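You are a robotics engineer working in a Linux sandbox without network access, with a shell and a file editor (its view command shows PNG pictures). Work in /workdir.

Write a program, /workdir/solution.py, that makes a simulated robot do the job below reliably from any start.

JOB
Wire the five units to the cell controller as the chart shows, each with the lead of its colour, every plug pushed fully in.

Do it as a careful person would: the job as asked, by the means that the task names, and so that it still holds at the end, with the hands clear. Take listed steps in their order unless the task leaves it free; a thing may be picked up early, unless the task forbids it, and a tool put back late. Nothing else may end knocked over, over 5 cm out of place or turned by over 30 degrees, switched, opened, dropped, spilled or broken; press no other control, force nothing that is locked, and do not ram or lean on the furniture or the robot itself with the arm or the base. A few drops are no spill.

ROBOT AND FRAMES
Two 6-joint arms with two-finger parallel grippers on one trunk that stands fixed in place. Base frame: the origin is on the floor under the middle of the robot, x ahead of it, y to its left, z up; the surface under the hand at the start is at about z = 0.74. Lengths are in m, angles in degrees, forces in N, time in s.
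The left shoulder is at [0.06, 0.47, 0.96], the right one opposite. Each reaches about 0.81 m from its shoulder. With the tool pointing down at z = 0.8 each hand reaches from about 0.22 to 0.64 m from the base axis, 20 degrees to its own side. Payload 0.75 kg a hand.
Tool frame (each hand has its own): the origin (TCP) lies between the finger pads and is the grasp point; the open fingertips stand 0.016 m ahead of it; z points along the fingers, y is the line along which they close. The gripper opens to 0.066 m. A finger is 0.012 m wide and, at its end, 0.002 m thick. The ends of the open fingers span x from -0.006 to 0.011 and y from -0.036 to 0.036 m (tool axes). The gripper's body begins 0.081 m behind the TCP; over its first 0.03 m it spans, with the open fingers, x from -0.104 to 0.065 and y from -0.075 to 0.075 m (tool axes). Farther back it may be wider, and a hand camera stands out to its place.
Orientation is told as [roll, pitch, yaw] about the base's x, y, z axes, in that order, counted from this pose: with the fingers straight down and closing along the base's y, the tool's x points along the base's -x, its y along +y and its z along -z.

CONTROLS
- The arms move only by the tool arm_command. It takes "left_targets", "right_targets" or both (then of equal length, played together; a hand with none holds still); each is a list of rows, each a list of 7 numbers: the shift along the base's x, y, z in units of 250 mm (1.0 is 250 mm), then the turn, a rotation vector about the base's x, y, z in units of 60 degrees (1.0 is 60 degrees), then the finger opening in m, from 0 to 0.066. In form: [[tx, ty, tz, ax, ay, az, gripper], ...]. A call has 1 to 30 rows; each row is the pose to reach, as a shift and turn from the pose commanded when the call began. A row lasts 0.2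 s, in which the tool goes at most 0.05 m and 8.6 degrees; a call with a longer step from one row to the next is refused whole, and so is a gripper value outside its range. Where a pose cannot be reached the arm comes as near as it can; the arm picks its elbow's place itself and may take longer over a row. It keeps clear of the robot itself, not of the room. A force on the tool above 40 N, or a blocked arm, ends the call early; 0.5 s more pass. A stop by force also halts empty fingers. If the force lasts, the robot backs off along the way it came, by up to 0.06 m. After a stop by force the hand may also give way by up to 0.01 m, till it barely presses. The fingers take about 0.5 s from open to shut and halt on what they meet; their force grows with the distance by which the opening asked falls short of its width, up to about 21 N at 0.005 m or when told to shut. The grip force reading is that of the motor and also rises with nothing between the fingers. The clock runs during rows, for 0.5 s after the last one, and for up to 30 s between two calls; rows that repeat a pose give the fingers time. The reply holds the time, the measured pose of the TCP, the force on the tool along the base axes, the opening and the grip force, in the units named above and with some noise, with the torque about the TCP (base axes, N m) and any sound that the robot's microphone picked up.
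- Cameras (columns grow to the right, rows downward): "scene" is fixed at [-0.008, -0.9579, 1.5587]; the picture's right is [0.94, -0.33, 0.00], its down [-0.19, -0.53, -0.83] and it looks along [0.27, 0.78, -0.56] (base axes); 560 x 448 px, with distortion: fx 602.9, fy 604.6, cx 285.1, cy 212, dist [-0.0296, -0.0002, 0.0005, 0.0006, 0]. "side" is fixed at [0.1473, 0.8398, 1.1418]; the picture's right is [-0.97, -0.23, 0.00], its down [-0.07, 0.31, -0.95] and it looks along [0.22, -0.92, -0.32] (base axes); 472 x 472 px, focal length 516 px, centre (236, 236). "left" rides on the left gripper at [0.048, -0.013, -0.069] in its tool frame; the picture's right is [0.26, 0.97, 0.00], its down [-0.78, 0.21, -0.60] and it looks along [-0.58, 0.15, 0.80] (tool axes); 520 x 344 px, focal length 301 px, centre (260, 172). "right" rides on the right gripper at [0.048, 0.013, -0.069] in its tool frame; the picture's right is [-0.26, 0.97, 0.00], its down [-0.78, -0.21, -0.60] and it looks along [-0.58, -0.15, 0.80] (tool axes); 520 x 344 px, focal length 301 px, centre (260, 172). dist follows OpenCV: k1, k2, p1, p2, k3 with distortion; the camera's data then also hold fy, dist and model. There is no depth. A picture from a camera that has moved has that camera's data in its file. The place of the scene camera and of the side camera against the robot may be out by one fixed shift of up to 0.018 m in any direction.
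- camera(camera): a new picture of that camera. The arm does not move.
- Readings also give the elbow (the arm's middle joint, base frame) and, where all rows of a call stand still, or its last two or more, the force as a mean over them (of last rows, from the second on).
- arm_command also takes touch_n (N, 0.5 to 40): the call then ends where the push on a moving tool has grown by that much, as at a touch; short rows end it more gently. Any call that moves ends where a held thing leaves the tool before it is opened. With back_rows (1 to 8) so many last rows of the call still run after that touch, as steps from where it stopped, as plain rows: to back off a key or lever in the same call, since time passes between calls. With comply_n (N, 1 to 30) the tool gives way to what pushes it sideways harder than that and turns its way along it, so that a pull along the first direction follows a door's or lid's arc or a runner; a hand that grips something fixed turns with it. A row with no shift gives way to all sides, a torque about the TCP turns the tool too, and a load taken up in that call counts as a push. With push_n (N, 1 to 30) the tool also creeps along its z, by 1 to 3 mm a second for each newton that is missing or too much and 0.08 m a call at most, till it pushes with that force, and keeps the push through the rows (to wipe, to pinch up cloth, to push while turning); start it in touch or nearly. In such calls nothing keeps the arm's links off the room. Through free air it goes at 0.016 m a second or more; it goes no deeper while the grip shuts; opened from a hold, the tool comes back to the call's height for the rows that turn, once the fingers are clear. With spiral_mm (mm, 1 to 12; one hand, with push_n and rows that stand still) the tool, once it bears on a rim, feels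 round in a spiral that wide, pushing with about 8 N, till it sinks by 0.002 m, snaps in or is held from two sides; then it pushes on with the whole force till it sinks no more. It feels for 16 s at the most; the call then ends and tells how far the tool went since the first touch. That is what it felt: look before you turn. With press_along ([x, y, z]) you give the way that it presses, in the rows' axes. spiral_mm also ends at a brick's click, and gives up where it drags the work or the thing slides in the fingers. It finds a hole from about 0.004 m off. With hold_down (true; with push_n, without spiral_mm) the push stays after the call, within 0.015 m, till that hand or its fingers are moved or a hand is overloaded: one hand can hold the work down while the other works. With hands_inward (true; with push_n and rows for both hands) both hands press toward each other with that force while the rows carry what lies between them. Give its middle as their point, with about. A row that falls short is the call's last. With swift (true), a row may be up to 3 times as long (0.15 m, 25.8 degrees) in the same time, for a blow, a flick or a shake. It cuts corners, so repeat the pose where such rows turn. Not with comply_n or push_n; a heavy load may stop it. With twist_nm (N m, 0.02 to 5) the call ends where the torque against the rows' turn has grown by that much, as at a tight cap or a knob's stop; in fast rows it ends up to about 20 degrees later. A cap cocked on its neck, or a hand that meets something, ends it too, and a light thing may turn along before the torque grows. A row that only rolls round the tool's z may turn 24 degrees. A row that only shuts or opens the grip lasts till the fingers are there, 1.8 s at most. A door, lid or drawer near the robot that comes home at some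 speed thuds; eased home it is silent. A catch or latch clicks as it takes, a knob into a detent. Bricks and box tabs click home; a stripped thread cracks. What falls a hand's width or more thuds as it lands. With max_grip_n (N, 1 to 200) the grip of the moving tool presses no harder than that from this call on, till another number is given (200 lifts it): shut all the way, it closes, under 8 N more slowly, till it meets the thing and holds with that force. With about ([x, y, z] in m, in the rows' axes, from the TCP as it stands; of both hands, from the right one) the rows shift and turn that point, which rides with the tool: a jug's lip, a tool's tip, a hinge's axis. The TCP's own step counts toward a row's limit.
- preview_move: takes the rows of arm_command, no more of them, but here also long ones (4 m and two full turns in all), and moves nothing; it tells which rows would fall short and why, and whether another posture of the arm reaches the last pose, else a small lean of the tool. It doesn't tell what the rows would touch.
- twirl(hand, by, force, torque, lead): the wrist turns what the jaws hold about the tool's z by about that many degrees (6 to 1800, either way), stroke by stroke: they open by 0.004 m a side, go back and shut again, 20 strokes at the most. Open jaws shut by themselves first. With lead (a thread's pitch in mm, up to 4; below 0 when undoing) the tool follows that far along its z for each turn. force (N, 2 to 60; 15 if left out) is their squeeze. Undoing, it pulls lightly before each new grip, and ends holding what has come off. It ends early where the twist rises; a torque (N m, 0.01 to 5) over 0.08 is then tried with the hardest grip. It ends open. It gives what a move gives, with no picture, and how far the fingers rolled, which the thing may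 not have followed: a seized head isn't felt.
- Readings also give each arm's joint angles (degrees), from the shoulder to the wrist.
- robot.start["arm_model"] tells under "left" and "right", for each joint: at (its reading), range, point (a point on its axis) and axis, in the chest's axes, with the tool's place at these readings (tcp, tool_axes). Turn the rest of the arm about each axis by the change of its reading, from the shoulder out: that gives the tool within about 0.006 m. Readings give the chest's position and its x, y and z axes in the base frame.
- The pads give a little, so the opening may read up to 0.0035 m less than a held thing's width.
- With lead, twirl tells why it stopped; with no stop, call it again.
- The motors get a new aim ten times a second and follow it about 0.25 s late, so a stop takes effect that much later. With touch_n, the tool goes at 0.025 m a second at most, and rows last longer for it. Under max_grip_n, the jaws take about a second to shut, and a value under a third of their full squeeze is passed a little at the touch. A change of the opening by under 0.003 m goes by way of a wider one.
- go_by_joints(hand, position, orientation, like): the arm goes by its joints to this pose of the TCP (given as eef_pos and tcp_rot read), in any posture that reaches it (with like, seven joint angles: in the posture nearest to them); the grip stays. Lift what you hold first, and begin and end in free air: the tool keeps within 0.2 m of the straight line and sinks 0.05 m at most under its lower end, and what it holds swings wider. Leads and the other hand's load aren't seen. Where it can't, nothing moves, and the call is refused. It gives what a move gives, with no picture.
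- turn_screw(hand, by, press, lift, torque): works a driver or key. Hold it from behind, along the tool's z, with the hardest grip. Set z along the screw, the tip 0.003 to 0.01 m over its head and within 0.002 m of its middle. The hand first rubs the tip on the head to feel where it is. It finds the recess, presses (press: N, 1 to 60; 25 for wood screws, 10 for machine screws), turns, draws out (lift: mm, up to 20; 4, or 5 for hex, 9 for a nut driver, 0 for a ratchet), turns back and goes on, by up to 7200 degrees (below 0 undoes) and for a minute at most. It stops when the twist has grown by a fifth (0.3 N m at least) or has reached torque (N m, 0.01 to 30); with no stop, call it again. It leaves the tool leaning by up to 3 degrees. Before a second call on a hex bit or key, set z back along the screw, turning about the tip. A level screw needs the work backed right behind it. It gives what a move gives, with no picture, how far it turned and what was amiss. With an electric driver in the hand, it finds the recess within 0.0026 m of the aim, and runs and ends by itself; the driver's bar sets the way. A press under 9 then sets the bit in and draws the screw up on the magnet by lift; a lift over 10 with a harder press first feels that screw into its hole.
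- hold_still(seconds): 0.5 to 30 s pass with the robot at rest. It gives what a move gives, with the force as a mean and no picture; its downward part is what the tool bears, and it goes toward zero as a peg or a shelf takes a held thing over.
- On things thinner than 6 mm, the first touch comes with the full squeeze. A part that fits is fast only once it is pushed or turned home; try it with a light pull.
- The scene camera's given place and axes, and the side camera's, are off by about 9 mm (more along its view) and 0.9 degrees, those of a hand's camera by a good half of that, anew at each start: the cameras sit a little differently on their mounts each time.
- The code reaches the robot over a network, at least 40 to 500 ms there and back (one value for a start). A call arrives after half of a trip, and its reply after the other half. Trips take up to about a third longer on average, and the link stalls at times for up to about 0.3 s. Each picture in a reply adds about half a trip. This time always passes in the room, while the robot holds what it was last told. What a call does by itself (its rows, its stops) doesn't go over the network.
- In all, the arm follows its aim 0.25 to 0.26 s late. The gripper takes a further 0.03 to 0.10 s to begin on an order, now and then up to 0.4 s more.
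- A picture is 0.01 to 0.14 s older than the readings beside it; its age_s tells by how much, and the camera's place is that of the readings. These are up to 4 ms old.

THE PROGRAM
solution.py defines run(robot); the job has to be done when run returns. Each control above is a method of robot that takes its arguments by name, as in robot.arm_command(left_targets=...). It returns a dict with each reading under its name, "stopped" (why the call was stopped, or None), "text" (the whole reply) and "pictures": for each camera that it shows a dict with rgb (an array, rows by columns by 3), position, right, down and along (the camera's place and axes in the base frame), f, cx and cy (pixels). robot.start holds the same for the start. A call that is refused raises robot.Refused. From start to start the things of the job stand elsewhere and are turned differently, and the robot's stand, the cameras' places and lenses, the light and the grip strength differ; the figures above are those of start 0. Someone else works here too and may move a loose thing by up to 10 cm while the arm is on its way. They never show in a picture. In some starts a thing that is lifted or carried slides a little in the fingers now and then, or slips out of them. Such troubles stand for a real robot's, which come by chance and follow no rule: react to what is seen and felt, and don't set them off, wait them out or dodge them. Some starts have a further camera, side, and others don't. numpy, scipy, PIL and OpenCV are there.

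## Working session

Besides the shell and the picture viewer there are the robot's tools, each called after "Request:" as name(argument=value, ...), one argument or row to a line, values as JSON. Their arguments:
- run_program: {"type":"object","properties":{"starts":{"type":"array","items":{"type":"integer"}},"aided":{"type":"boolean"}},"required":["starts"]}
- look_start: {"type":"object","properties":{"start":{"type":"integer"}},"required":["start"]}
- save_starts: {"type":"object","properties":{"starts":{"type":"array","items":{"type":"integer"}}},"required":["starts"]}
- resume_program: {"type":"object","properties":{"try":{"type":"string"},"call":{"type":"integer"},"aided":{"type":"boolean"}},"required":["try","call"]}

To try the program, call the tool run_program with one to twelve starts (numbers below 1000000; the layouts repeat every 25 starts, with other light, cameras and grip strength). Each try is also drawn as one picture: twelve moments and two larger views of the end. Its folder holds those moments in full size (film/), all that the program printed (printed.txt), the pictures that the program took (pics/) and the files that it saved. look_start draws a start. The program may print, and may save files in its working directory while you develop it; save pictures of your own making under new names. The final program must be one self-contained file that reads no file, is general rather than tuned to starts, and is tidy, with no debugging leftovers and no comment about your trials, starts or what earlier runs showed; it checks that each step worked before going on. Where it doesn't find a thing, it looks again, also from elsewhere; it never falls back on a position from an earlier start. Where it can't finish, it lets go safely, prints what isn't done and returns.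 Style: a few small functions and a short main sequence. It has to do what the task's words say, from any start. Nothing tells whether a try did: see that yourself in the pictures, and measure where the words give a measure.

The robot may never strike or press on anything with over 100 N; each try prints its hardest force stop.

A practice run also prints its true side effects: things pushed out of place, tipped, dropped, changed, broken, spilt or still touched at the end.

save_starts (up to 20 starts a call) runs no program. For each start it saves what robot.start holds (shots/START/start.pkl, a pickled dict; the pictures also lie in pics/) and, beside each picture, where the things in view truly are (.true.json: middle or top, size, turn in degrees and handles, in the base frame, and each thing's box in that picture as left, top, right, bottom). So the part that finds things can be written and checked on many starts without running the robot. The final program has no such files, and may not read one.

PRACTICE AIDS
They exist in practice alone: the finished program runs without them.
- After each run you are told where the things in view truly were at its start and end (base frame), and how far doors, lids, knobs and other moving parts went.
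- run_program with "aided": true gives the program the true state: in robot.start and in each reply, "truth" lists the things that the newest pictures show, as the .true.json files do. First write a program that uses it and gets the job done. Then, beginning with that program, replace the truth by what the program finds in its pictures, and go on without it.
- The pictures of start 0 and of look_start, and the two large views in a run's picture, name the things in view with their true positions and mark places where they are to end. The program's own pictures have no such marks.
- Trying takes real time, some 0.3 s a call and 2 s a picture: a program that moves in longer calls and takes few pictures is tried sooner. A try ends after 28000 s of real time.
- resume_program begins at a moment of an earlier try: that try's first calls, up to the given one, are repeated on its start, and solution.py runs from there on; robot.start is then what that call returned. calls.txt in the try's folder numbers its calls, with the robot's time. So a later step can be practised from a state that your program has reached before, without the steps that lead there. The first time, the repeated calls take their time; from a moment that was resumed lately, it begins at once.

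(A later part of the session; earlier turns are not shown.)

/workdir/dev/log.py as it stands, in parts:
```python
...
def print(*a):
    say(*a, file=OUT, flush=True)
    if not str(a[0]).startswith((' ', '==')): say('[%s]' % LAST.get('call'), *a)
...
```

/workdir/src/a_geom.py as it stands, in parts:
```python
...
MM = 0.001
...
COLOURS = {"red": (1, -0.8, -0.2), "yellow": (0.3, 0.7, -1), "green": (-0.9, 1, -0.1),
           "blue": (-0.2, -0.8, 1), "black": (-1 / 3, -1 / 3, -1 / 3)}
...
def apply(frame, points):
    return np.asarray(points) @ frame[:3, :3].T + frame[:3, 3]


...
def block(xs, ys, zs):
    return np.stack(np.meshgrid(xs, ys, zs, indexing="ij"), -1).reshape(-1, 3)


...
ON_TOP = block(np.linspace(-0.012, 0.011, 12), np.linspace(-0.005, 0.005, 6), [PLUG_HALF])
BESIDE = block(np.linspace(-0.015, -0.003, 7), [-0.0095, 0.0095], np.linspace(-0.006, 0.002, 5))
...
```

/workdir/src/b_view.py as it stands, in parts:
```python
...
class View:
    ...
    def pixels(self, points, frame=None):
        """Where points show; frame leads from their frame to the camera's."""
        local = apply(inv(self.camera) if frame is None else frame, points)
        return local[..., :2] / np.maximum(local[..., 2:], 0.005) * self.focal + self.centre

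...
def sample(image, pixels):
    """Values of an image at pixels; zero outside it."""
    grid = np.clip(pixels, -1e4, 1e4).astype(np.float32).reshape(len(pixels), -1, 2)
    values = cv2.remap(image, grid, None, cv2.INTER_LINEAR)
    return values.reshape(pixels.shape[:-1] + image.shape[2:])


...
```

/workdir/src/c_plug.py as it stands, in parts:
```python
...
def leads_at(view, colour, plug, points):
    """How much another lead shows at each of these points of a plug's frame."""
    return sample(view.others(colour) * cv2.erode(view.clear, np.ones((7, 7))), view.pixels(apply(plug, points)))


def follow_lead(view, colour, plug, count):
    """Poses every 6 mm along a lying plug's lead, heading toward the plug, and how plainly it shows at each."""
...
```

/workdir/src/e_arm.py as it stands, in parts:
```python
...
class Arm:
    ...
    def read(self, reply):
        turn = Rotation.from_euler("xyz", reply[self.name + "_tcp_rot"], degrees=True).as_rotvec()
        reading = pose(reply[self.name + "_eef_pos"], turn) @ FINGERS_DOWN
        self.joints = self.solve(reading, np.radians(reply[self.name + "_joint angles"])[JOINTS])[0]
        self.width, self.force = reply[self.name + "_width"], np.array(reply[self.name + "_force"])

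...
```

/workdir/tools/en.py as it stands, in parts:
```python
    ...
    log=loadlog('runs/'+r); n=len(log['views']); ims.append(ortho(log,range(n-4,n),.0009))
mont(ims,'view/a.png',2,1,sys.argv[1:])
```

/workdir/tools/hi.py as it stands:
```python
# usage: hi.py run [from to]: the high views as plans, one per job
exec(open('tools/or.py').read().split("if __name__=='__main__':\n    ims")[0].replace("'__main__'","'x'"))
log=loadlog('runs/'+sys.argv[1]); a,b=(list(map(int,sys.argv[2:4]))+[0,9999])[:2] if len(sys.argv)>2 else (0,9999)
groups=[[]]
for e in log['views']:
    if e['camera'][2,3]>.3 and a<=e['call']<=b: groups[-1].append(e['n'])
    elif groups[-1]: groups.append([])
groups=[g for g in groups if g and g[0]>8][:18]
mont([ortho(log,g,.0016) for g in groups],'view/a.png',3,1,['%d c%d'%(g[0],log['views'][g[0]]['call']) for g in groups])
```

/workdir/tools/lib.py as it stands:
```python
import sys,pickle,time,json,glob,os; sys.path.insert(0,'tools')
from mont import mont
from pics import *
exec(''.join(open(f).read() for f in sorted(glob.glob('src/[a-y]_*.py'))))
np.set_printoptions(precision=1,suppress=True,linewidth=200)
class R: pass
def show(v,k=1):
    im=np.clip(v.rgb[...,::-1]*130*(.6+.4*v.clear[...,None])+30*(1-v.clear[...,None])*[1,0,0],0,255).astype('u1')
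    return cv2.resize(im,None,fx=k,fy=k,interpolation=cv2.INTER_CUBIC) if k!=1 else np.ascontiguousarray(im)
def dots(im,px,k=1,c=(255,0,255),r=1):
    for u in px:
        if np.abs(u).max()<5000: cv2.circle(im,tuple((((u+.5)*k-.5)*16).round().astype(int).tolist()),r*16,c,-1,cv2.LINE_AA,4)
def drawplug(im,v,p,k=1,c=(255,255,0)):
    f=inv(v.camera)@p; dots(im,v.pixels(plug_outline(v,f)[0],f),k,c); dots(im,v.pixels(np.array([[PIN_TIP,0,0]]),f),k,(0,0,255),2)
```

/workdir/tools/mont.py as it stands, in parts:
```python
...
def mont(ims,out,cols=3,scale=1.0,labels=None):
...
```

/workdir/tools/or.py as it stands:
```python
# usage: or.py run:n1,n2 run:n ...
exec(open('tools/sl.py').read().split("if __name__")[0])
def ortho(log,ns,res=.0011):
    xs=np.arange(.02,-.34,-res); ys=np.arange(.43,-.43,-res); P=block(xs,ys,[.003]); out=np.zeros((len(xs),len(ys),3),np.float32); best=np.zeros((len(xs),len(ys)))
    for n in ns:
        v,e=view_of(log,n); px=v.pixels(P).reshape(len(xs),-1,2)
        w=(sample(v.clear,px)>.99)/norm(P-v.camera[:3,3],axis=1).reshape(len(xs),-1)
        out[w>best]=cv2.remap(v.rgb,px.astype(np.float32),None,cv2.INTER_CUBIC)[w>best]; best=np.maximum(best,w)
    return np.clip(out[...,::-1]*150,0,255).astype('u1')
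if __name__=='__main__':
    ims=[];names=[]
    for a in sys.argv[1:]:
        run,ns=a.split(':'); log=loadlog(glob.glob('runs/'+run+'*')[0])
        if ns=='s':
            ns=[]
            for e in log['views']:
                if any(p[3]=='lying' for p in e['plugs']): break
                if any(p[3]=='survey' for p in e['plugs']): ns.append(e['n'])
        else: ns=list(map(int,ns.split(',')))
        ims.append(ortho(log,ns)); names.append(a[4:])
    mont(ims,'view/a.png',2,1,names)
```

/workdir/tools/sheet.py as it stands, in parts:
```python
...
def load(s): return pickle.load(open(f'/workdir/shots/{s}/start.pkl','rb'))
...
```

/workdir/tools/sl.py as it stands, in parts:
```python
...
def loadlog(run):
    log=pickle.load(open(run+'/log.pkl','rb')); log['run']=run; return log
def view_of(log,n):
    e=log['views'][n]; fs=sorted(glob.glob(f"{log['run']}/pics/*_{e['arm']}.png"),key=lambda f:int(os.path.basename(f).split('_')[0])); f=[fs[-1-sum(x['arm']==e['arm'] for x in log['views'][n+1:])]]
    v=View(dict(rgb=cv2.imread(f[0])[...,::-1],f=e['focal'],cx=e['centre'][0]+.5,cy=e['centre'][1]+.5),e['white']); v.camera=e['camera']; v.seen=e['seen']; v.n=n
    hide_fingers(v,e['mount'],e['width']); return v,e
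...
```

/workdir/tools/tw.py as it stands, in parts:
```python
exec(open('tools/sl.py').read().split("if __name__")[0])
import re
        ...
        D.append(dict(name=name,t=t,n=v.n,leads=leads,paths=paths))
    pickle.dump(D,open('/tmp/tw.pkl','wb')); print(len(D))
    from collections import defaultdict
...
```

```bash
cd /workdir && cat > tools/tw2.py <<'E'
exec(open('tools/tw.py').read().split("if __name__")[0])
D=pickle.load(open('/tmp/tw.pkl','rb'))
logs={}
def getv(d):
    r='runs/'+d['name'].replace('_','_start')
    if r not in logs: logs.clear(); logs[r]=loadlog(r)
    return view_of(logs[r],d['n'])[0]
def fine(path): 
    t=np.arange(0,len(path)-1,.2); return np.c_[[np.interp(t,np.arange(len(path)),path[:,k]) for k in range(3)]].T
def cont(v,colour,path):
    p=fine(path); d=np.gradient(gaussian_filter1d(p,4,axis=0),axis=0); nrm=np.cross(d,(0,0,1)); nrm/=norm(nrm,axis=1)[:,None]+1e-9
    s=sample(v.rgb@np.float32(COLOURS[colour]),v.pixels(p[:,None]+nrm[:,None]*np.arange(-4,4.1,.5)[:,None]*MM)).max(1)
    from scipy.ndimage import median_filter
    return p,s/median_filter(s,81,mode='nearest')
out=[];ims=[];lab=[]
for d in D:
    paths=d['paths']
    if min(map(len,paths))<5: continue
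    X=[]
    for (i,(a,b)),(j,(c,e)) in product(*[enumerate(pairwise(p)) for p in paths]):
        turn=np.cross(b-a,e-c)[2]; sh=np.cross(c-a,[e-c,b-a])[:,2]/(turn+1e-12)
        if sh.min()>=0 and sh.max()<1: X.append((a+sh[0]*(b-a),turn,i,j))
    if not X: continue
    v=getv(d); cols=np.array([np.median(sample(v.rgb,v.pixels(p)),0) for p in paths])
    C=[cont(v,c,p) for (c,_),p in zip(d['leads'],paths)]
    s=''
    for x,turn,i,j in X:
        mi=norm(sample(v.rgb,v.pixels([x]))-cols,axis=1); k=[]
        for a,(p,c) in enumerate(C):
            near=KDTree(C[1-a][0]).query(p)[0]<.005; i0=norm(p-x,axis=1).argmin(); lo=hi=i0
            while lo>0 and near[lo]: lo-=1
            while hi<len(p)-1 and near[hi]: hi+=1
            k.append(c[lo:hi+1].min() if d['leads'][a][0]!='black' else .65)
        flag='*' if np.sign(k[0]-k[1])!=np.sign(mi[1]-mi[0]) else '?' if abs(k[0]-k[1])<.15 else ' '
        s+=' [%d,%d %+d old %+.2f new %.2f %.2f L%d%s]'%(i,j,np.sign(turn),mi[1]-mi[0],*k,hi-lo,flag)
        if flag!=' ' or len(X)!=2:
            u=v.pixels(x).round().astype(int); im=np.clip(v.rgb[...,::-1]*150,0,255).astype('u1'); im=np.pad(im,((30,30),(30,30),(0,0)))[u[1]:u[1]+61,u[0]:u[0]+61]
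            ims.append(cv2.resize(im,None,fx=3,fy=3,interpolation=cv2.INTER_CUBIC)); lab.append('%s %d,%d%s'%(d['name'],i,j,flag))
    out.append((int(d['name'][4:])%25,d['leads'][0][0][:3],d['name'],d['t'],s))
for o in sorted(out): print(*o)
mont(ims,'view/a.png',9,1,lab)
E
python tools/tw2.py
```

```text
Traceback (most recent call last):
  File "/workdir/tools/tw2.py", line 1, in <module>
    exec(open('tools/tw.py').read().split("if __name__")[0])
    ~~~~^^^^^^^^^^^^^^^^^^^^^^^^^^^^^^^^^^^^^^^^^^^^^^^^^^^^
  File "<string>", line 1
    exec(open('tools/sl.py').read().split("
                                          ^
SyntaxError: unterminated string literal (detected at line 1)
```

View /workdir/view/a.png

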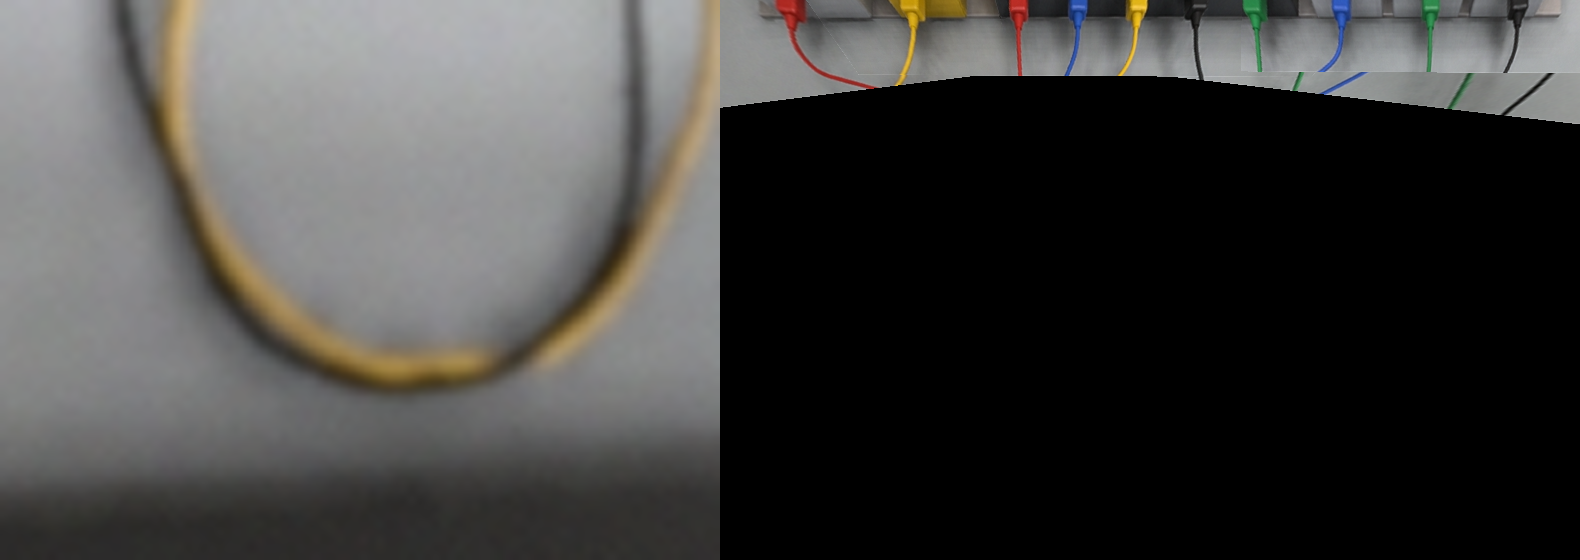

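```bash
cd /workdir && sed -i '1s/.*/exec(open("tools\/sl.py").read().split("if __name__")[0])/' tools/tw2.py && python tools/tw2.py
```

```text
0 bla 023_175 -2.0  [14,17 -1 old +0.76 new 0.65 0.49 L11 ] [32,37 +1 old -0.81 new 0.65 1.04 L9 ]
1 bla 022_151 1.0  [20,46 +1 old +1.00 new 0.65 0.60 L10?]
1 red 022_151 0.0  [19,16 -1 old +0.53 new 0.99 0.65 L11 ] [37,33 +1 old +0.34 new 0.91 0.65 L9 ]
2 blu 020_127 2.0  [17,20 -1 old -0.49 new -0.03 1.00 L13 ] [32,35 +1 old +0.50 new 0.90 -0.18 L9 ]
2 blu 021_127 2.0  [16,20 -1 old -0.66 new -0.04 0.99 L14 ] [32,35 +1 old +0.52 new 0.84 -0.20 L10 ]
2 blu 022_152 2.0  [16,20 -1 old -0.63 new -0.01 0.98 L13 ] [31,35 +1 old +0.34 new 0.77 -0.09 L10 ]
2 blu 023_177 2.0  [16,20 -1 old -0.63 new -0.06 1.00 L13 ] [32,35 +1 old +0.40 new 0.89 -0.10 L9 ]
2 red 020_127 2.0  [11,24 -1 old -0.56 new 0.17 0.65 L14 ] [22,36 +1 old +0.70 new 1.10 0.65 L11 ]
2 red 021_127 2.0  [11,24 -1 old -0.59 new 0.19 0.65 L13 ] [32,44 +1 old +0.16 new 0.87 0.65 L25 ]
2 red 022_152 2.0  [11,24 -1 old -0.43 new 0.28 0.65 L13 ] [21,35 +1 old +0.59 new 0.95 0.65 L12 ]
2 red 023_177 2.0  [11,24 -1 old -0.36 new 0.24 0.65 L13 ] [27,40 +1 old +0.12 new 0.77 0.65 L49?] [28,41 -1 old +0.08 new 0.77 0.65 L49?] [31,44 +1 old +0.07 new 0.77 0.65 L49?]
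3 blu 020_128 0.0  [10,16 -1 old +0.37 new 1.00 -0.03 L10 ] [32,46 +1 old +0.59 new 1.06 -0.11 L12 ]
3 blu 022_153 0.0  [10,17 -1 old +0.49 new 0.97 -0.01 L10 ] [32,46 +1 old +0.58 new 1.04 -0.08 L13 ]
4 blu 020_129 -2.0  [9,10 -1 old +0.41 new 1.03 0.03 L10 ] [39,44 +1 old -0.55 new -0.03 0.96 L26 ]
4 blu 021_129 -2.0  [9,10 -1 old +0.43 new 1.04 0.03 L10 ] [39,44 +1 old -0.42 new -0.02 0.97 L30 ]
4 blu 022_154 -1.0  [9,10 -1 old +0.36 new 1.00 0.02 L10 ]
4 blu 023_179 -1.0  [9,9 -1 old +0.45 new 1.01 0.06 L10 ]
4 yel 020_129 -2.0  [8,17 -1 old +0.54 new 0.88 -0.26 L11 ] [29,43 +1 old -0.76 new 0.49 0.89 L10 ]
4 yel 021_129 -2.0  [8,17 -1 old +0.32 new 0.89 -0.24 L11 ] [29,43 +1 old -0.86 new 0.53 0.89 L10 ]
4 yel 022_154 -2.0  [8,16 -1 old +0.83 new 0.86 -0.27 L11 ] [29,43 +1 old -0.66 new 0.49 0.84 L10 ]
4 yel 023_179 -2.0  [8,16 -1 old +0.54 new 0.88 -0.19 L11 ] [29,43 +1 old -0.74 new 0.57 0.80 L10 ]
5 red 023_180 0.0  [12,17 -1 old +0.47 new 0.99 0.65 L10 ] [31,41 +1 old +0.57 new 1.02 0.65 L10 ]
5 yel 023_180 0.0  [20,29 -1 old +0.68 new 1.00 -0.04 L33 ] [21,30 +1 old +0.77 new 1.00 -0.04 L33 ]
6 red 023_181 0.0  [15,14 -1 old -0.54 new 0.32 0.65 L10 ] [40,36 +1 old -0.29 new 0.35 0.65 L11 ]
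7 red 023_182 0.0  [6,22 -1 old +0.63 new 1.00 0.65 L14 ] [47,62 +1 old +0.43 new 0.91 0.65 L13 ]
8 yel 020_133 0.0  [27,22 -1 old +0.53 new 0.77 -0.05 L39 ] [30,25 +1 old +0.32 new 0.77 -0.05 L39 ]
8 yel 023_183 0.0  [27,21 -1 old +0.96 new 0.73 -0.07 L39 ] [30,25 +1 old +0.45 new 0.73 -0.07 L39 ]
9 bla 023_184 -2.0  [7,8 -1 old +0.27 new 0.65 0.53 L10?] [40,44 +1 old -0.09 new 0.65 0.24 L91*]
9 blu 023_184 -2.0  [17,16 -1 old +0.43 new 0.96 0.04 L9 ] [40,37 +1 old -0.25 new 0.07 0.98 L11 ]
10 blu 022_160 0.0  [11,21 -1 old +0.42 new 1.02 -0.01 L11 ] [28,41 +1 old +0.40 new 1.03 0.08 L9 ]
11 blu 022_161 -1.0  [15,35 +1 old -0.58 new -0.04 1.02 L10 ]
12 bla 022_162 2.0  [20,16 -1 old -1.34 new 0.65 1.07 L11 ] [37,34 +1 old +1.13 new 0.65 0.46 L9 ]
12 bla 023_187 2.0  [20,17 -1 old -1.45 new 0.65 1.02 L11 ] [37,34 +1 old +1.21 new 0.65 0.47 L9 ]
13 bla 020_138 0.0  [32,18 -1 old -1.14 new 0.65 0.90 L33 ] [33,18 +1 old -1.12 new 0.65 0.90 L33 ]
13 bla 021_138 0.0  [32,18 -1 old -0.98 new 0.65 1.00 L32 ] [33,18 +1 old -0.98 new 0.65 1.00 L32 ]
13 bla 022_163 0.0  [32,18 -1 old -0.95 new 0.65 1.02 L34 ] [34,19 +1 old -1.38 new 0.65 1.02 L34 ]
13 blu 020_138 2.0  [15,6 -1 old -0.72 new -0.16 1.00 L10 ] [51,27 +1 old +0.66 new 0.97 -0.07 L12 ]
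13 blu 021_138 2.0  [15,6 -1 old -0.64 new -0.12 0.96 L10 ] [51,26 +1 old +0.64 new 0.99 -0.14 L11 ]
13 blu 022_163 2.0  [15,6 -1 old -0.64 new -0.01 0.97 L10 ] [51,26 +1 old +0.61 new 0.95 -0.12 L12 ]
14 bla 020_139 0.0  [16,18 -1 old -0.86 new 0.65 0.94 L12 ] [32,35 +1 old -0.96 new 0.65 1.06 L9 ]
14 bla 022_164 0.0  [16,18 -1 old -1.48 new 0.65 0.96 L12 ] [32,35 +1 old -1.54 new 0.65 0.99 L9 ]
15 red 023_190 -2.0  [12,14 -1 old +0.89 new 1.00 0.65 L14 ] [33,36 +1 old -0.73 new 0.41 0.65 L10 ]
15 yel 023_190 0.0  [13,12 -1 old -0.67 new 0.49 0.90 L11 ] [39,36 +1 old -1.04 new 0.31 0.91 L11 ]
16 red 023_191 0.0  [23,23 -1 old -0.62 new 0.12 0.65 L22 ] [30,30 +1 old -0.60 new 0.15 0.65 L16 ]
17 bla 022_167 0.0  [15,5 -1 old -1.57 new 0.65 0.99 L10 ] [48,26 +1 old -1.57 new 0.65 0.97 L10 ]
17 blu 022_167 2.0  [15,17 -1 old -0.52 new -0.07 0.94 L10 ] [34,38 +1 old +0.43 new 1.06 -0.15 L10 ]
18 blu 023_193 -2.0  [12,12 -1 old +0.47 new 1.09 0.01 L10 ] [41,40 +1 old -0.52 new 0.04 1.02 L12 ]
23 blu 020_123 0.0  [17,8 -1 old -0.63 new -0.07 0.96 L12 ] [40,27 +1 old -0.36 new 0.02 0.87 L9 ]
23 blu 022_173 0.0  [17,8 -1 old -0.65 new -0.12 0.98 L12 ] [40,27 +1 old -0.42 new -0.09 0.86 L9 ]
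24 bla 020_149 0.0  [13,4 -1 old -1.24 new 0.65 0.98 L11 ] [51,25 +1 old -1.23 new 0.65 1.08 L11 ]
24 bla 021_149 0.0  [13,4 -1 old -1.22 new 0.65 1.00 L11 ] [51,25 +1 old -1.24 new 0.65 1.12 L11 ]
24 bla 022_174 0.0  [14,4 -1 old -0.78 new 0.65 1.00 L10 ] [51,25 +1 old -0.83 new 0.65 1.12 L11 ]
24 blu 020_149 -3.0  [2,12 -1 old +0.39 new 0.98 0.07 L10 ] [19,61 +1 old -0.64 new -0.01 1.05 L10 ] [57,43 -1 old +0.48 new 0.85 -0.15 L12 ] [72,24 +1 old +0.55 new 0.96 -0.12 L10 ]
24 blu 021_149 -2.0  [2,12 -1 old +0.44 new 0.98 0.02 L9 ] [19,61 +1 old -0.57 new -0.01 1.02 L10 ] [57,43 -1 old +0.47 new 0.79 -0.11 L12 ] [73,24 +1 old +0.48 new 0.99 -0.06 L10 ]
24 blu 022_174 -2.0  [2,12 -1 old +0.54 new 0.94 -0.15 L10 ] [19,62 +1 old -0.59 new -0.20 0.97 L10 ] [57,42 -1 old +0.69 new 0.87 -0.16 L12 ] [73,23 +1 old +0.62 new 0.99 -0.20 L10 ]
24 yel 020_149 1.0  [10,32 +1 old +0.87 new 1.05 -0.23 L13 ]
24 yel 021_149 1.0  [10,32 +1 old +0.91 new 1.03 -0.24 L13 ]
24 yel 022_174 -1.0  [10,32 +1 old -0.03 new 1.04 -0.34 L14*]
```

```bash
cd /workdir && cat > tools/tw3.py <<'E'
exec(open("tools/sl.py").read().split("if __name__")[0])
D=pickle.load(open('/tmp/tw.pkl','rb')); ims=[];lab=[]
for a in sys.argv[1:]:
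    name,c=a.split(':'); d=next(d for d in D if d['name']==name and d['leads'][0][0][:3]==c)
    v=view_of(loadlog('runs/'+name.replace('_','_start')),d['n'])[0]; k=1.7
    im=cv2.resize(np.clip(v.rgb[...,::-1]*150,0,255).astype('u1'),None,fx=k,fy=k,interpolation=cv2.INTER_CUBIC)
    for (colour,plug),col in zip(d['leads'],((255,255,0),(255,0,255))):
        p=np.array([s[:3,3] for s in follow_lead(v,colour,plug,74)[0]])-(0,0,.003); dots(im,v.pixels(p),k,col,1)
    ims.append(np.ascontiguousarray(im[:460,180:710][::-1,::-1])); lab.append(a)
mont(ims,'view/a.png',3,1,lab)
E
python tools/tw3.py 022_151:bla 022_161:blu 022_174:yel 022_174:blu 023_179:blu 023_177:red
```

```text
(no output)
```

View /workdir/view/a.png

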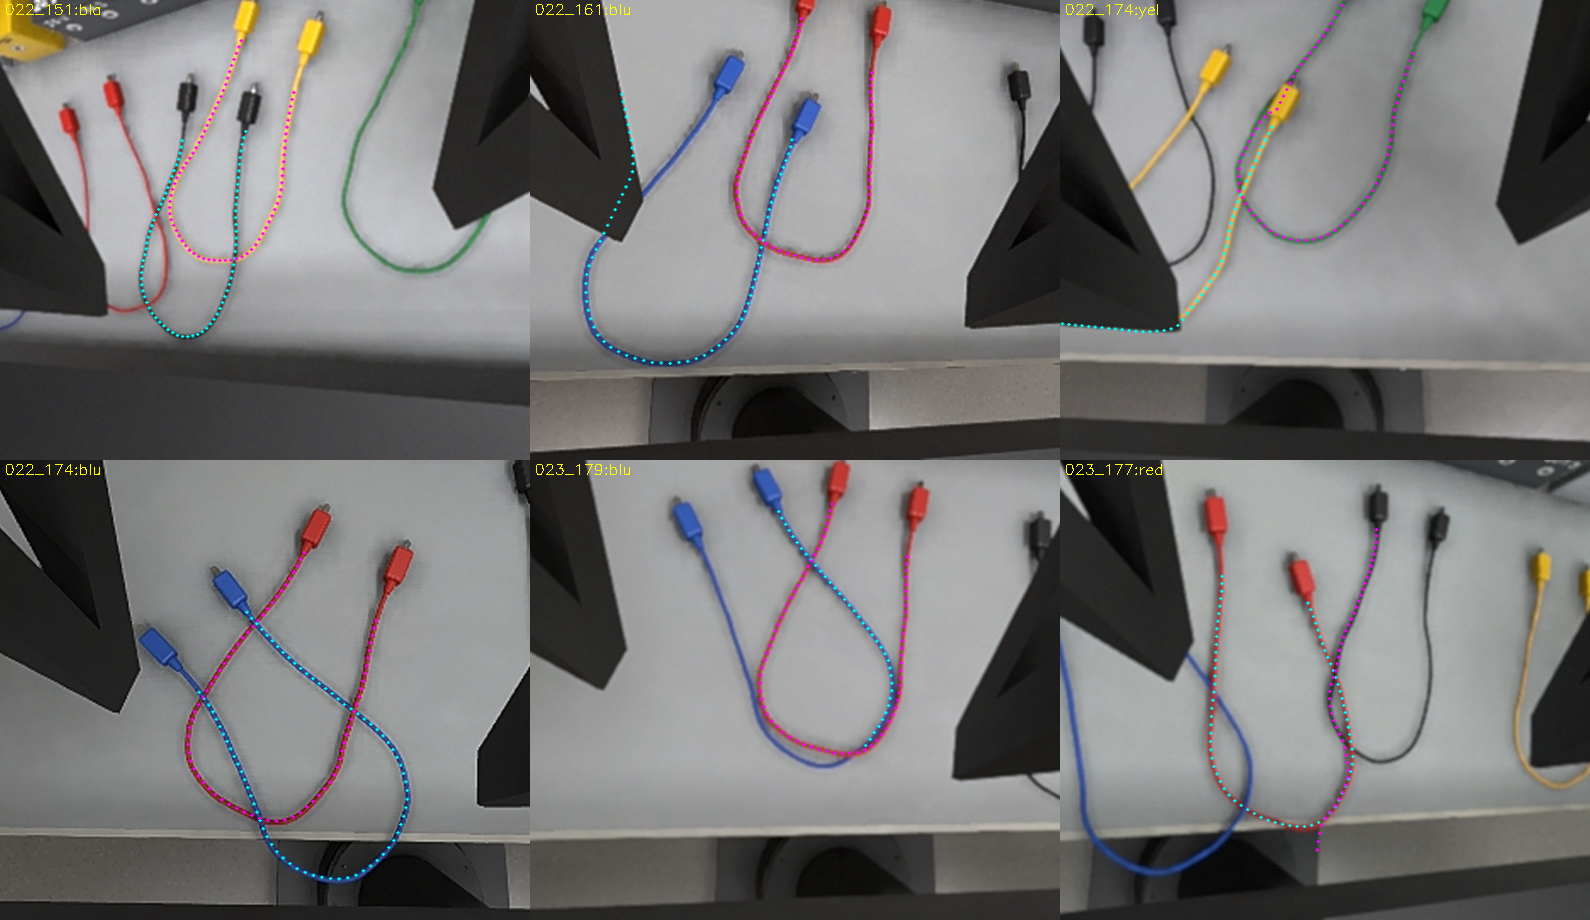

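```bash
cd /workdir && cat tools/lg.sh; tools/lg.sh 023_start190 440 506 m | cut -c1-190 | grep -v "survey [^b]" | head -75; python tools/hi.py 023_start190 415 535
```

```text
#!/bin/bash
# usage: lg.sh run from to [m]
f=/workdir/runs/$1/log.txt
awk -v a=$2 -v b=$3 '{ if (match($0,/call [0-9]+/)) c=substr($0,RSTART+5,RLENGTH-5)+0; if (c>=a && c<=b) print }' $f | grep -v -E "^   ( *File|Trace|  +[a-z_]+\(|  +r = |  +raise|   *[~^]|raise|<run|\^|$)|probe" | if [ -z "$4" ]; then grep -v "     move\|     grip"; else cat; fi | cut -c1-200
== next_job t=790 call 440
     move r   [-0.9  0.6  5.4  1.9 -0.8  0.7] q [90. -2. 97. 27.] F [-7.7 -4.5 -5.7]
     move l   [ 3.  -1.1 -1.6 -0.   0.4 -0.6] q [94.  0. 84. 17.] F [ 5.3 -3.8  3.3]
 look 124 l call 443 seen 1 corr [ 0.1  0.4  0.3  0.  -0.   0.1] w 66.1
   survey blue (-19 309 46) 0.59
== job IN 1 None loose red(-87 183 -6) blu(-19 309 46) blu(-150 -12 -24)
== put_aside t=797 call 443 ('blue', [-20.0, 310.0, 46.0]) IN 1 11
== pull_back t=797 call 443 ('blue', [-20.0, 310.0, 46.0])
     move l   [ 2.5 -0.8 -4.   0.6  0.6  0.1] q [95.  0. 83. 18.] F [ 4.2 -2.9  1.1]
 look 125 l call 445 seen 1 corr [ 0.  -0.1  0.2  0.   0.1  0. ] w 66.1
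   survey blue (-19 309 46) 0.59
     move l   [-8.6  8.5 -6.5  1.2 -0.3 -0.4] q [91. -6. 51. 66.] F [ 1.3 -1.9  4.3]
     move l   [-4.6  2.5  4.3  0.6  0.1 -0.8] q [89. -5. 51. 65.] F [-18.6  22.6  18.5]
     move l  0 [ 2.  -2.4  0.7 -0.4 -0.3 -0. ] q [89. -5. 51. 65.] F [-0.3 -0.2  2.8]
     grip 0.0 10 w 0.3
     move l   [ 4.1 -4.8  3.2 -1.1 -0.4  0.3] q [96. -4. 46. 56.] F [-0.6  2.  13.6]
     move l  0 [-0.   0.1  0.2  0.1  0.1 -0.1] q [96. -4. 46. 56.] F [-4.9  7.9  5. ]
     grip 0.02  w 19.6
     move l   [ 1.  -2.2 -4.7  0.1  0.1 -0.3] q [96. -4. 50. 57.] F [  7.9 -10.5  -6.4]
Trying again: the blue plug was out of reach
== recover t=819 call 453
== next_job t=819 call 453
     move l   [ 6.4 -5.7  3.6 -0.5  1.2  0.1] q [92.  1. 84. 17.] F [-1.5 -0.8 -4.6]
 look 126 l call 455 seen 1 corr [ 0.1 -0.1  0.1  0.   0.   0. ] w 65.8
   survey blue (-19 309 44) 0.59
== job IN 1 None loose red(-85 182 0) blu(-19 309 44) blu(-150 -12 -24)
== put_aside t=822 call 455 ('blue', [-19.0, 309.0, 44.0]) IN 1 11
== pull_back t=822 call 455 ('blue', [-19.0, 309.0, 44.0])
     move l   [ 2.8 -1.5 -1.3  0.4  0.7  0.2] q [94.  0. 83. 18.] F [ 7.1 -5.5  3.7]
 look 127 l call 457 seen 1 corr [ 0.1 -0.1  0.1  0.   0.   0. ] w 65.8
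   survey blue (-19 309 44) 0.59
     move l   [-9.  10.6 -7.4  1.3 -0.3 -0.7] q [91. -6. 51. 69.] F [ 2.1 -1.4  4.9]
     move l   [-3.3  1.9  4.4  0.6  0.3 -0.6] q [88. -5. 52. 68.] F [-15.   17.7  15.3]
     move l  0 [-0.  -0.   0.1 -0.   0.  -0. ] q [88. -5. 52. 68.] F [-4.9  7.5  6.8]
     grip 0.0 10 w 0.1
     move l   [ 3.8 -4.8  3.4 -1.  -0.2  0.3] q [95. -4. 47. 57.] F [-3.4  6.7 11.2]
     move l  0 [ 0.  -0.1 -0.  -0.   0.  -0. ] q [95. -4. 47. 57.] F [-3.9  8.5  4.9]
     grip 0.02  w 20.1
     move l   [ 0.6 -3.  -2.7 -0.2  0.1 -0.1] q [95. -3. 51. 57.] F [  7.6 -11.1  -6.5]
Trying again: the blue plug was out of reach
== recover t=843 call 465
== next_job t=843 call 465
     move l   [ 4.3 -5.6  5.6 -0.4  0.9 -0.1] q [93.  1. 84. 17.] F [-1.9  1.6 -6.8]
 look 128 l call 467 seen 1 corr [ 0.1 -0.2  0.1  0.   0.   0. ] w 65.5
   survey blue (-19 309 44) 0.58
== job IN 1 None loose red(-83 181 0) blu(-19 309 44) blu(-150 -12 -24)
== put_aside t=846 call 467 ('blue', [-19.0, 309.0, 45.0]) IN 1 11
== pull_back t=846 call 467 ('blue', [-19.0, 309.0, 45.0])
     move l   [ 3.3 -2.1 -3.1  0.2  0.8  0. ] q [95.  1. 83. 17.] F [ 8.2 -5.7  5.4]
 look 129 l call 469 seen 1 corr [ 0.  -0.   0.1  0.   0.   0. ] w 65.5
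   survey blue (-19 309 45) 0.57
     move l   [-8.8 11.1 -8.6  1.2 -0.3 -0.1] q [92. -6. 50. 70.] F [ 2.4 -1.4  5.1]
     move l   [-2.8  2.2  3.   0.5  0.3 -0.6] q [89. -5. 51. 68.] F [-15.2  17.5  12.2]
     move l  0 [ 0.1 -0.1  0.1 -0.  -0.  -0.2] q [89. -5. 51. 68.] F [-7.5  9.6  6.2]
     grip 0.0 10 w 0.0
     move l   [ 3.1 -4.9  2.7 -0.8 -0.  -0. ] q [95. -4. 47. 56.] F [-5.4 10.1 11.2]
     move l  0 [ 0.1 -0.1 -0.1 -0.1  0.   0.2] q [95. -4. 47. 56.] F [-0.1  1.2  5.7]
     grip 0.02  w 19.2
     move l   [ 2.2 -2.3 -1.3 -0.4 -0.2  0.1] q [95. -4. 51. 57.] F [  7.1 -10.5  -7.3]
Trying again: the blue plug was out of reach
== recover t=867 call 477
== next_job t=867 call 477
     move l   [ 7.1 -5.1  4.2 -0.5  1.   0.2] q [93.  1. 84. 17.] F [-2.1 -0.7 -4.8]
 look 130 l call 479 seen 1 corr [ 0.1 -0.1  0.1  0.  -0.   0. ] w 65.5
   survey blue (-20 308 43) 0.57
== job IN 1 None loose red(-81 181 3) blu(-20 308 43) blu(-150 -12 -24)
== pull_back t=870 call 479 ('blue', [-20.0, 308.0, 44.0])
     move l   [ 2.4 -1.  -1.6  0.1  0.5 -0. ] q [95.  1. 83. 17.] F [ 6.9 -5.1  3.6]
 look 131 l call 481 seen 1 corr [-0.1 -0.1 -0.1  0.   0.   0. ] w 65.5
   survey blue (-20 308 43) 0.57
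     move l   [-9.2  9.4 -6.8  1.3 -0.2 -0.7] q [90. -6. 52. 73.] F [-1.   2.4  4.3]
     move l   [-2.7  0.2  4.7  0.3 -0.2 -0.5] q [87. -5. 52. 73.] F [-12.8  15.4  15.8]
     move l  0 [ 0.1 -0.1 -0.1 -0.  -0.  -0.1] q [87. -5. 52. 73.] F [-5.1  6.   8.3]
     grip 0.0 10 w 0.0
     move l   [ 1.9 -3.5  3.  -0.7  0.1  0.3] q [93. -4. 48. 57.] F [-6.8 11.4 13.9]
```

View /workdir/view/a.png

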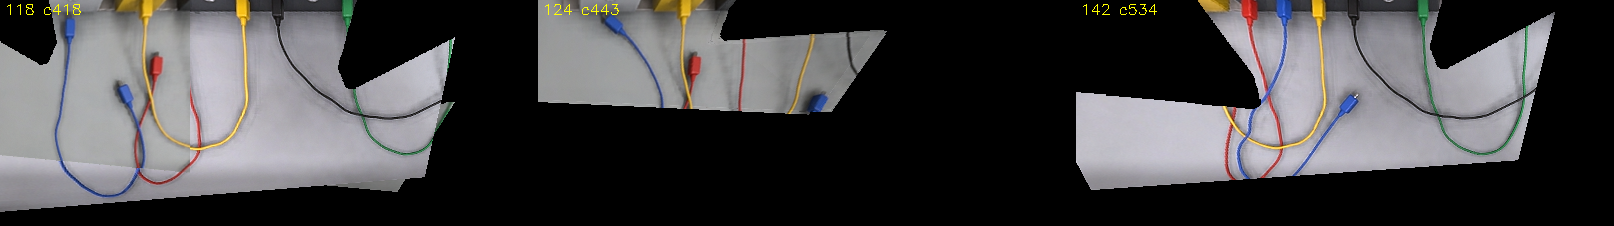

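```bash
cd /workdir && cat > tools/ct.py <<'E'
exec(open("tools/sl.py").read().split("if __name__")[0])
import re
AHEAD=block(np.linspace(0.016,0.030,8),np.array([-10,-8,-6,-4.5,4.5,6,8,10])*MM,[0.002])
R=[]
for f in sorted(glob.glob('runs/02[23]*/log.txt')):
    log=loadlog(f[:-8]); L=open(f).read().split('\n'); st=0
    for i,l in enumerate(L):
        if l.startswith('== pick'): st=1
        elif l.startswith(('==','Trying')): st=0
        elif st and l.startswith('   held'):
            n=int(next(x for x in L[i::-1] if x.startswith(' look')).split()[1]); st=0
            v,e=view_of(log,n); c,p=e['plugs'][0][:2]
            nxt=next(x for x in L[i:] if x.startswith(('==','Trying')))
            m=[leads_at(v,c,p,z).mean() for z in (ON_TOP,BESIDE,AHEAD)]
            v.clear[:]=1; im=show(v); u=v.pixels(p[:3,3]); dots(im,v.pixels(apply(p,AHEAD))[::3],1,(255,0,255),0)
            x=int(np.clip(u[0]-90,0,340)); y=int(np.clip(u[1]-70,0,164))
            R.append((f[14:17],n,c,m,nxt.startswith('Trying') or 'lay' in nxt,im[y:y+180,x:x+180].copy()))
pickle.dump(R,open('/tmp/ct.pkl','wb'))
R.sort(key=lambda r:-r[3][2]); print(len(R),[round(float(r[3][2]),2) for r in R[:80]])
mont([r[5] for r in R[:36]],'view/a.png',9,1,['%s %d %.2f %.2f %.2f'%(r[0],r[1],*r[3]) for r in R[:36]])
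E
python tools/ct.py
```

```text
368 [0.44, 0.41, 0.41, 0.41, 0.41, 0.4, 0.39, 0.39, 0.35, 0.35, 0.35, 0.34, 0.34, 0.34, 0.34, 0.33, 0.32, 0.32, 0.32, 0.31, 0.31, 0.31, 0.31, 0.3, 0.29, 0.29, 0.28, 0.28, 0.28, 0.27, 0.27, 0.27, 0.27, 0.27, 0.27, 0.26, 0.26, 0.25, 0.25, 0.24, 0.24, 0.23, 0.23, 0.23, 0.23, 0.22, 0.22, 0.22, 0.22, 0.21, 0.21, 0.21, 0.19, 0.19, 0.19, 0.19, 0.18, 0.18, 0.18, 0.18, 0.17, 0.17, 0.16, 0.16, 0.16, 0.15, 0.14, 0.14, 0.14, 0.14, 0.13, 0.13, 0.13, 0.13, 0.13, 0.12, 0.12, 0.12, 0.12, 0.12]
```

View /workdir/view/a.png

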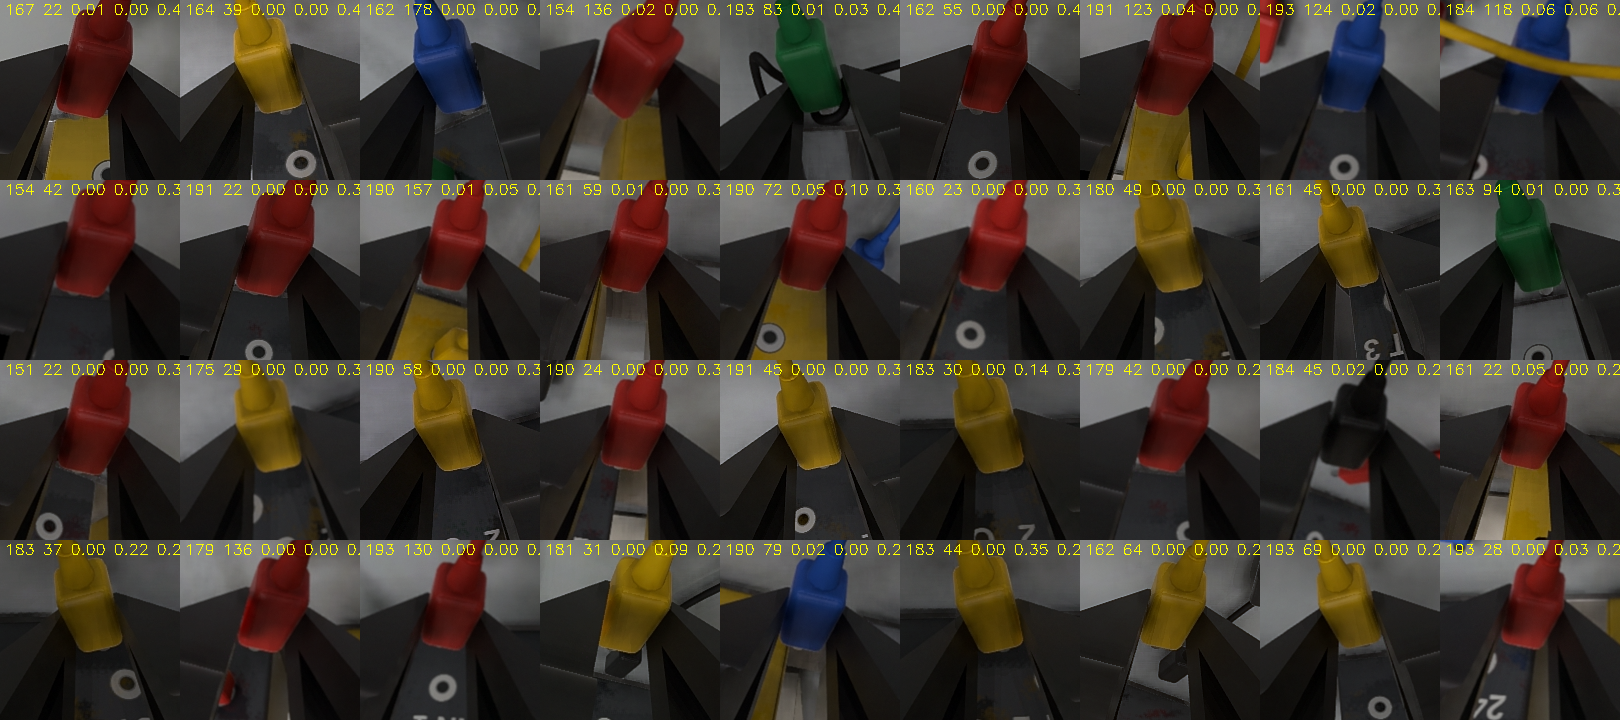

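```bash
cd /workdir && cat > tools/ct2.py <<'E'
exec(open("tools/sl.py").read().split("if __name__")[0])
import re
R=[]
for f in sorted(glob.glob('runs/02[23]*/log.txt')):
    log=loadlog(f[:-8]); L=open(f).read().split('\n'); st=0
    for i,l in enumerate(L):
        if l.startswith('== pick'): st=1; att=l.split()[-1]
        elif l.startswith(('==','Trying')): st=0
        elif st and l.startswith('   lying'):
            n=int(next(x for x in L[i::-1] if x.startswith(' look')).split()[1]); st=0
            v,e=view_of(log,n); c,p=e['plugs'][0][:2]
            nxt=next(x for x in L[i:] if x.startswith(('==','Trying')))
            m=[leads_at(v,c,p,z).mean() for z in (ON_TOP,)]
            out='G' if 'gripped' in nxt else 'C' if 'caught' in nxt else 'o' if 'Trying' in nxt else 'ok'
            v.clear[:]=1; im=show(v); u=v.pixels(p[:3,3])
            x=int(np.clip(u[0]-80,0,360)); y=int(np.clip(u[1]-80,0,184))
            R.append((f[14:17],n,c,m,out+att,im[y:y+160,x:x+160].copy(),p[0,3]))
pickle.dump(R,open('/tmp/ct2.pkl','wb'))
R.sort(key=lambda r:-r[3][0]); print(len(R),[round(float(r[3][0]),2) for r in R[:80]])
S=R[:30]+[r for r in R[30:] if r[4][0] in 'GC']; print(len(S))
mont([r[5] for r in S],'view/a.png',10,1,['%s %d %.2f %s'%(r[0],r[1],r[3][0],r[4]) for r in S])
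print([(r[0],r[1],int(r[6]*1000)) for r in S])
E
python tools/ct2.py
```

```text
400 [0.47, 0.35, 0.27, 0.26, 0.24, 0.18, 0.17, 0.16, 0.16, 0.15, 0.13, 0.12, 0.12, 0.08, 0.02, 0.01, 0.01, 0.01, 0.01, 0.0, 0.0, 0.0, 0.0, 0.0, 0.0, 0.0, 0.0, 0.0, 0.0, 0.0, 0.0, 0.0, 0.0, 0.0, 0.0, 0.0, 0.0, 0.0, 0.0, 0.0, 0.0, 0.0, 0.0, 0.0, 0.0, 0.0, 0.0, 0.0, 0.0, 0.0, 0.0, 0.0, 0.0, 0.0, 0.0, 0.0, 0.0, 0.0, 0.0, 0.0, 0.0, 0.0, 0.0, 0.0, 0.0, 0.0, 0.0, 0.0, 0.0, 0.0, 0.0, 0.0, 0.0, 0.0, 0.0, 0.0, 0.0, 0.0, 0.0, 0.0]
53
[('184', 169, -158), ('160', 110, -53), ('162', 166, -117), ('160', 94, -74), ('160', 84, -85), ('160', 89, -83), ('162', 124, -146), ('183', 140, -134), ('183', 87, -213), ('193', 77, -71), ('183', 156, -133), ('183', 187, -135), ('193', 81, -71), ('183', 82, -201), ('173', 127, -130), ('174', 159, -168), ('181', 62, -25), ('173', 124, -127), ('190', 135, -24), ('193', 173, -168), ('174', 96, -24), ('183', 19, -55), ('180', 72, -21), ('154', 104, -178), ('167', 85, -111), ('183', 52, -134), ('181', 117, -82), ('160', 113, -53), ('190', 77, -28), ('162', 107, -98), ('153', 64, -121), ('152', 60, -192), ('152', 64, -191), ('153', 27, -137), ('161', 62, -184), ('162', 21, -53), ('163', 115, -154), ('167', 118, -131), ('173', 121, -127), ('174', 133, -207), ('175', 104, -78), ('179', 54, -80), ('179', 58, -79), ('180', 103, -188), ('180', 109, -183), ('183', 28, -31), ('183', 35, -33), ('183', 42, -28), ('183', 218, -164), ('183', 238, -88), ('184', 100, -87), ('184', 123, -94), ('187', 40, -76)]
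```

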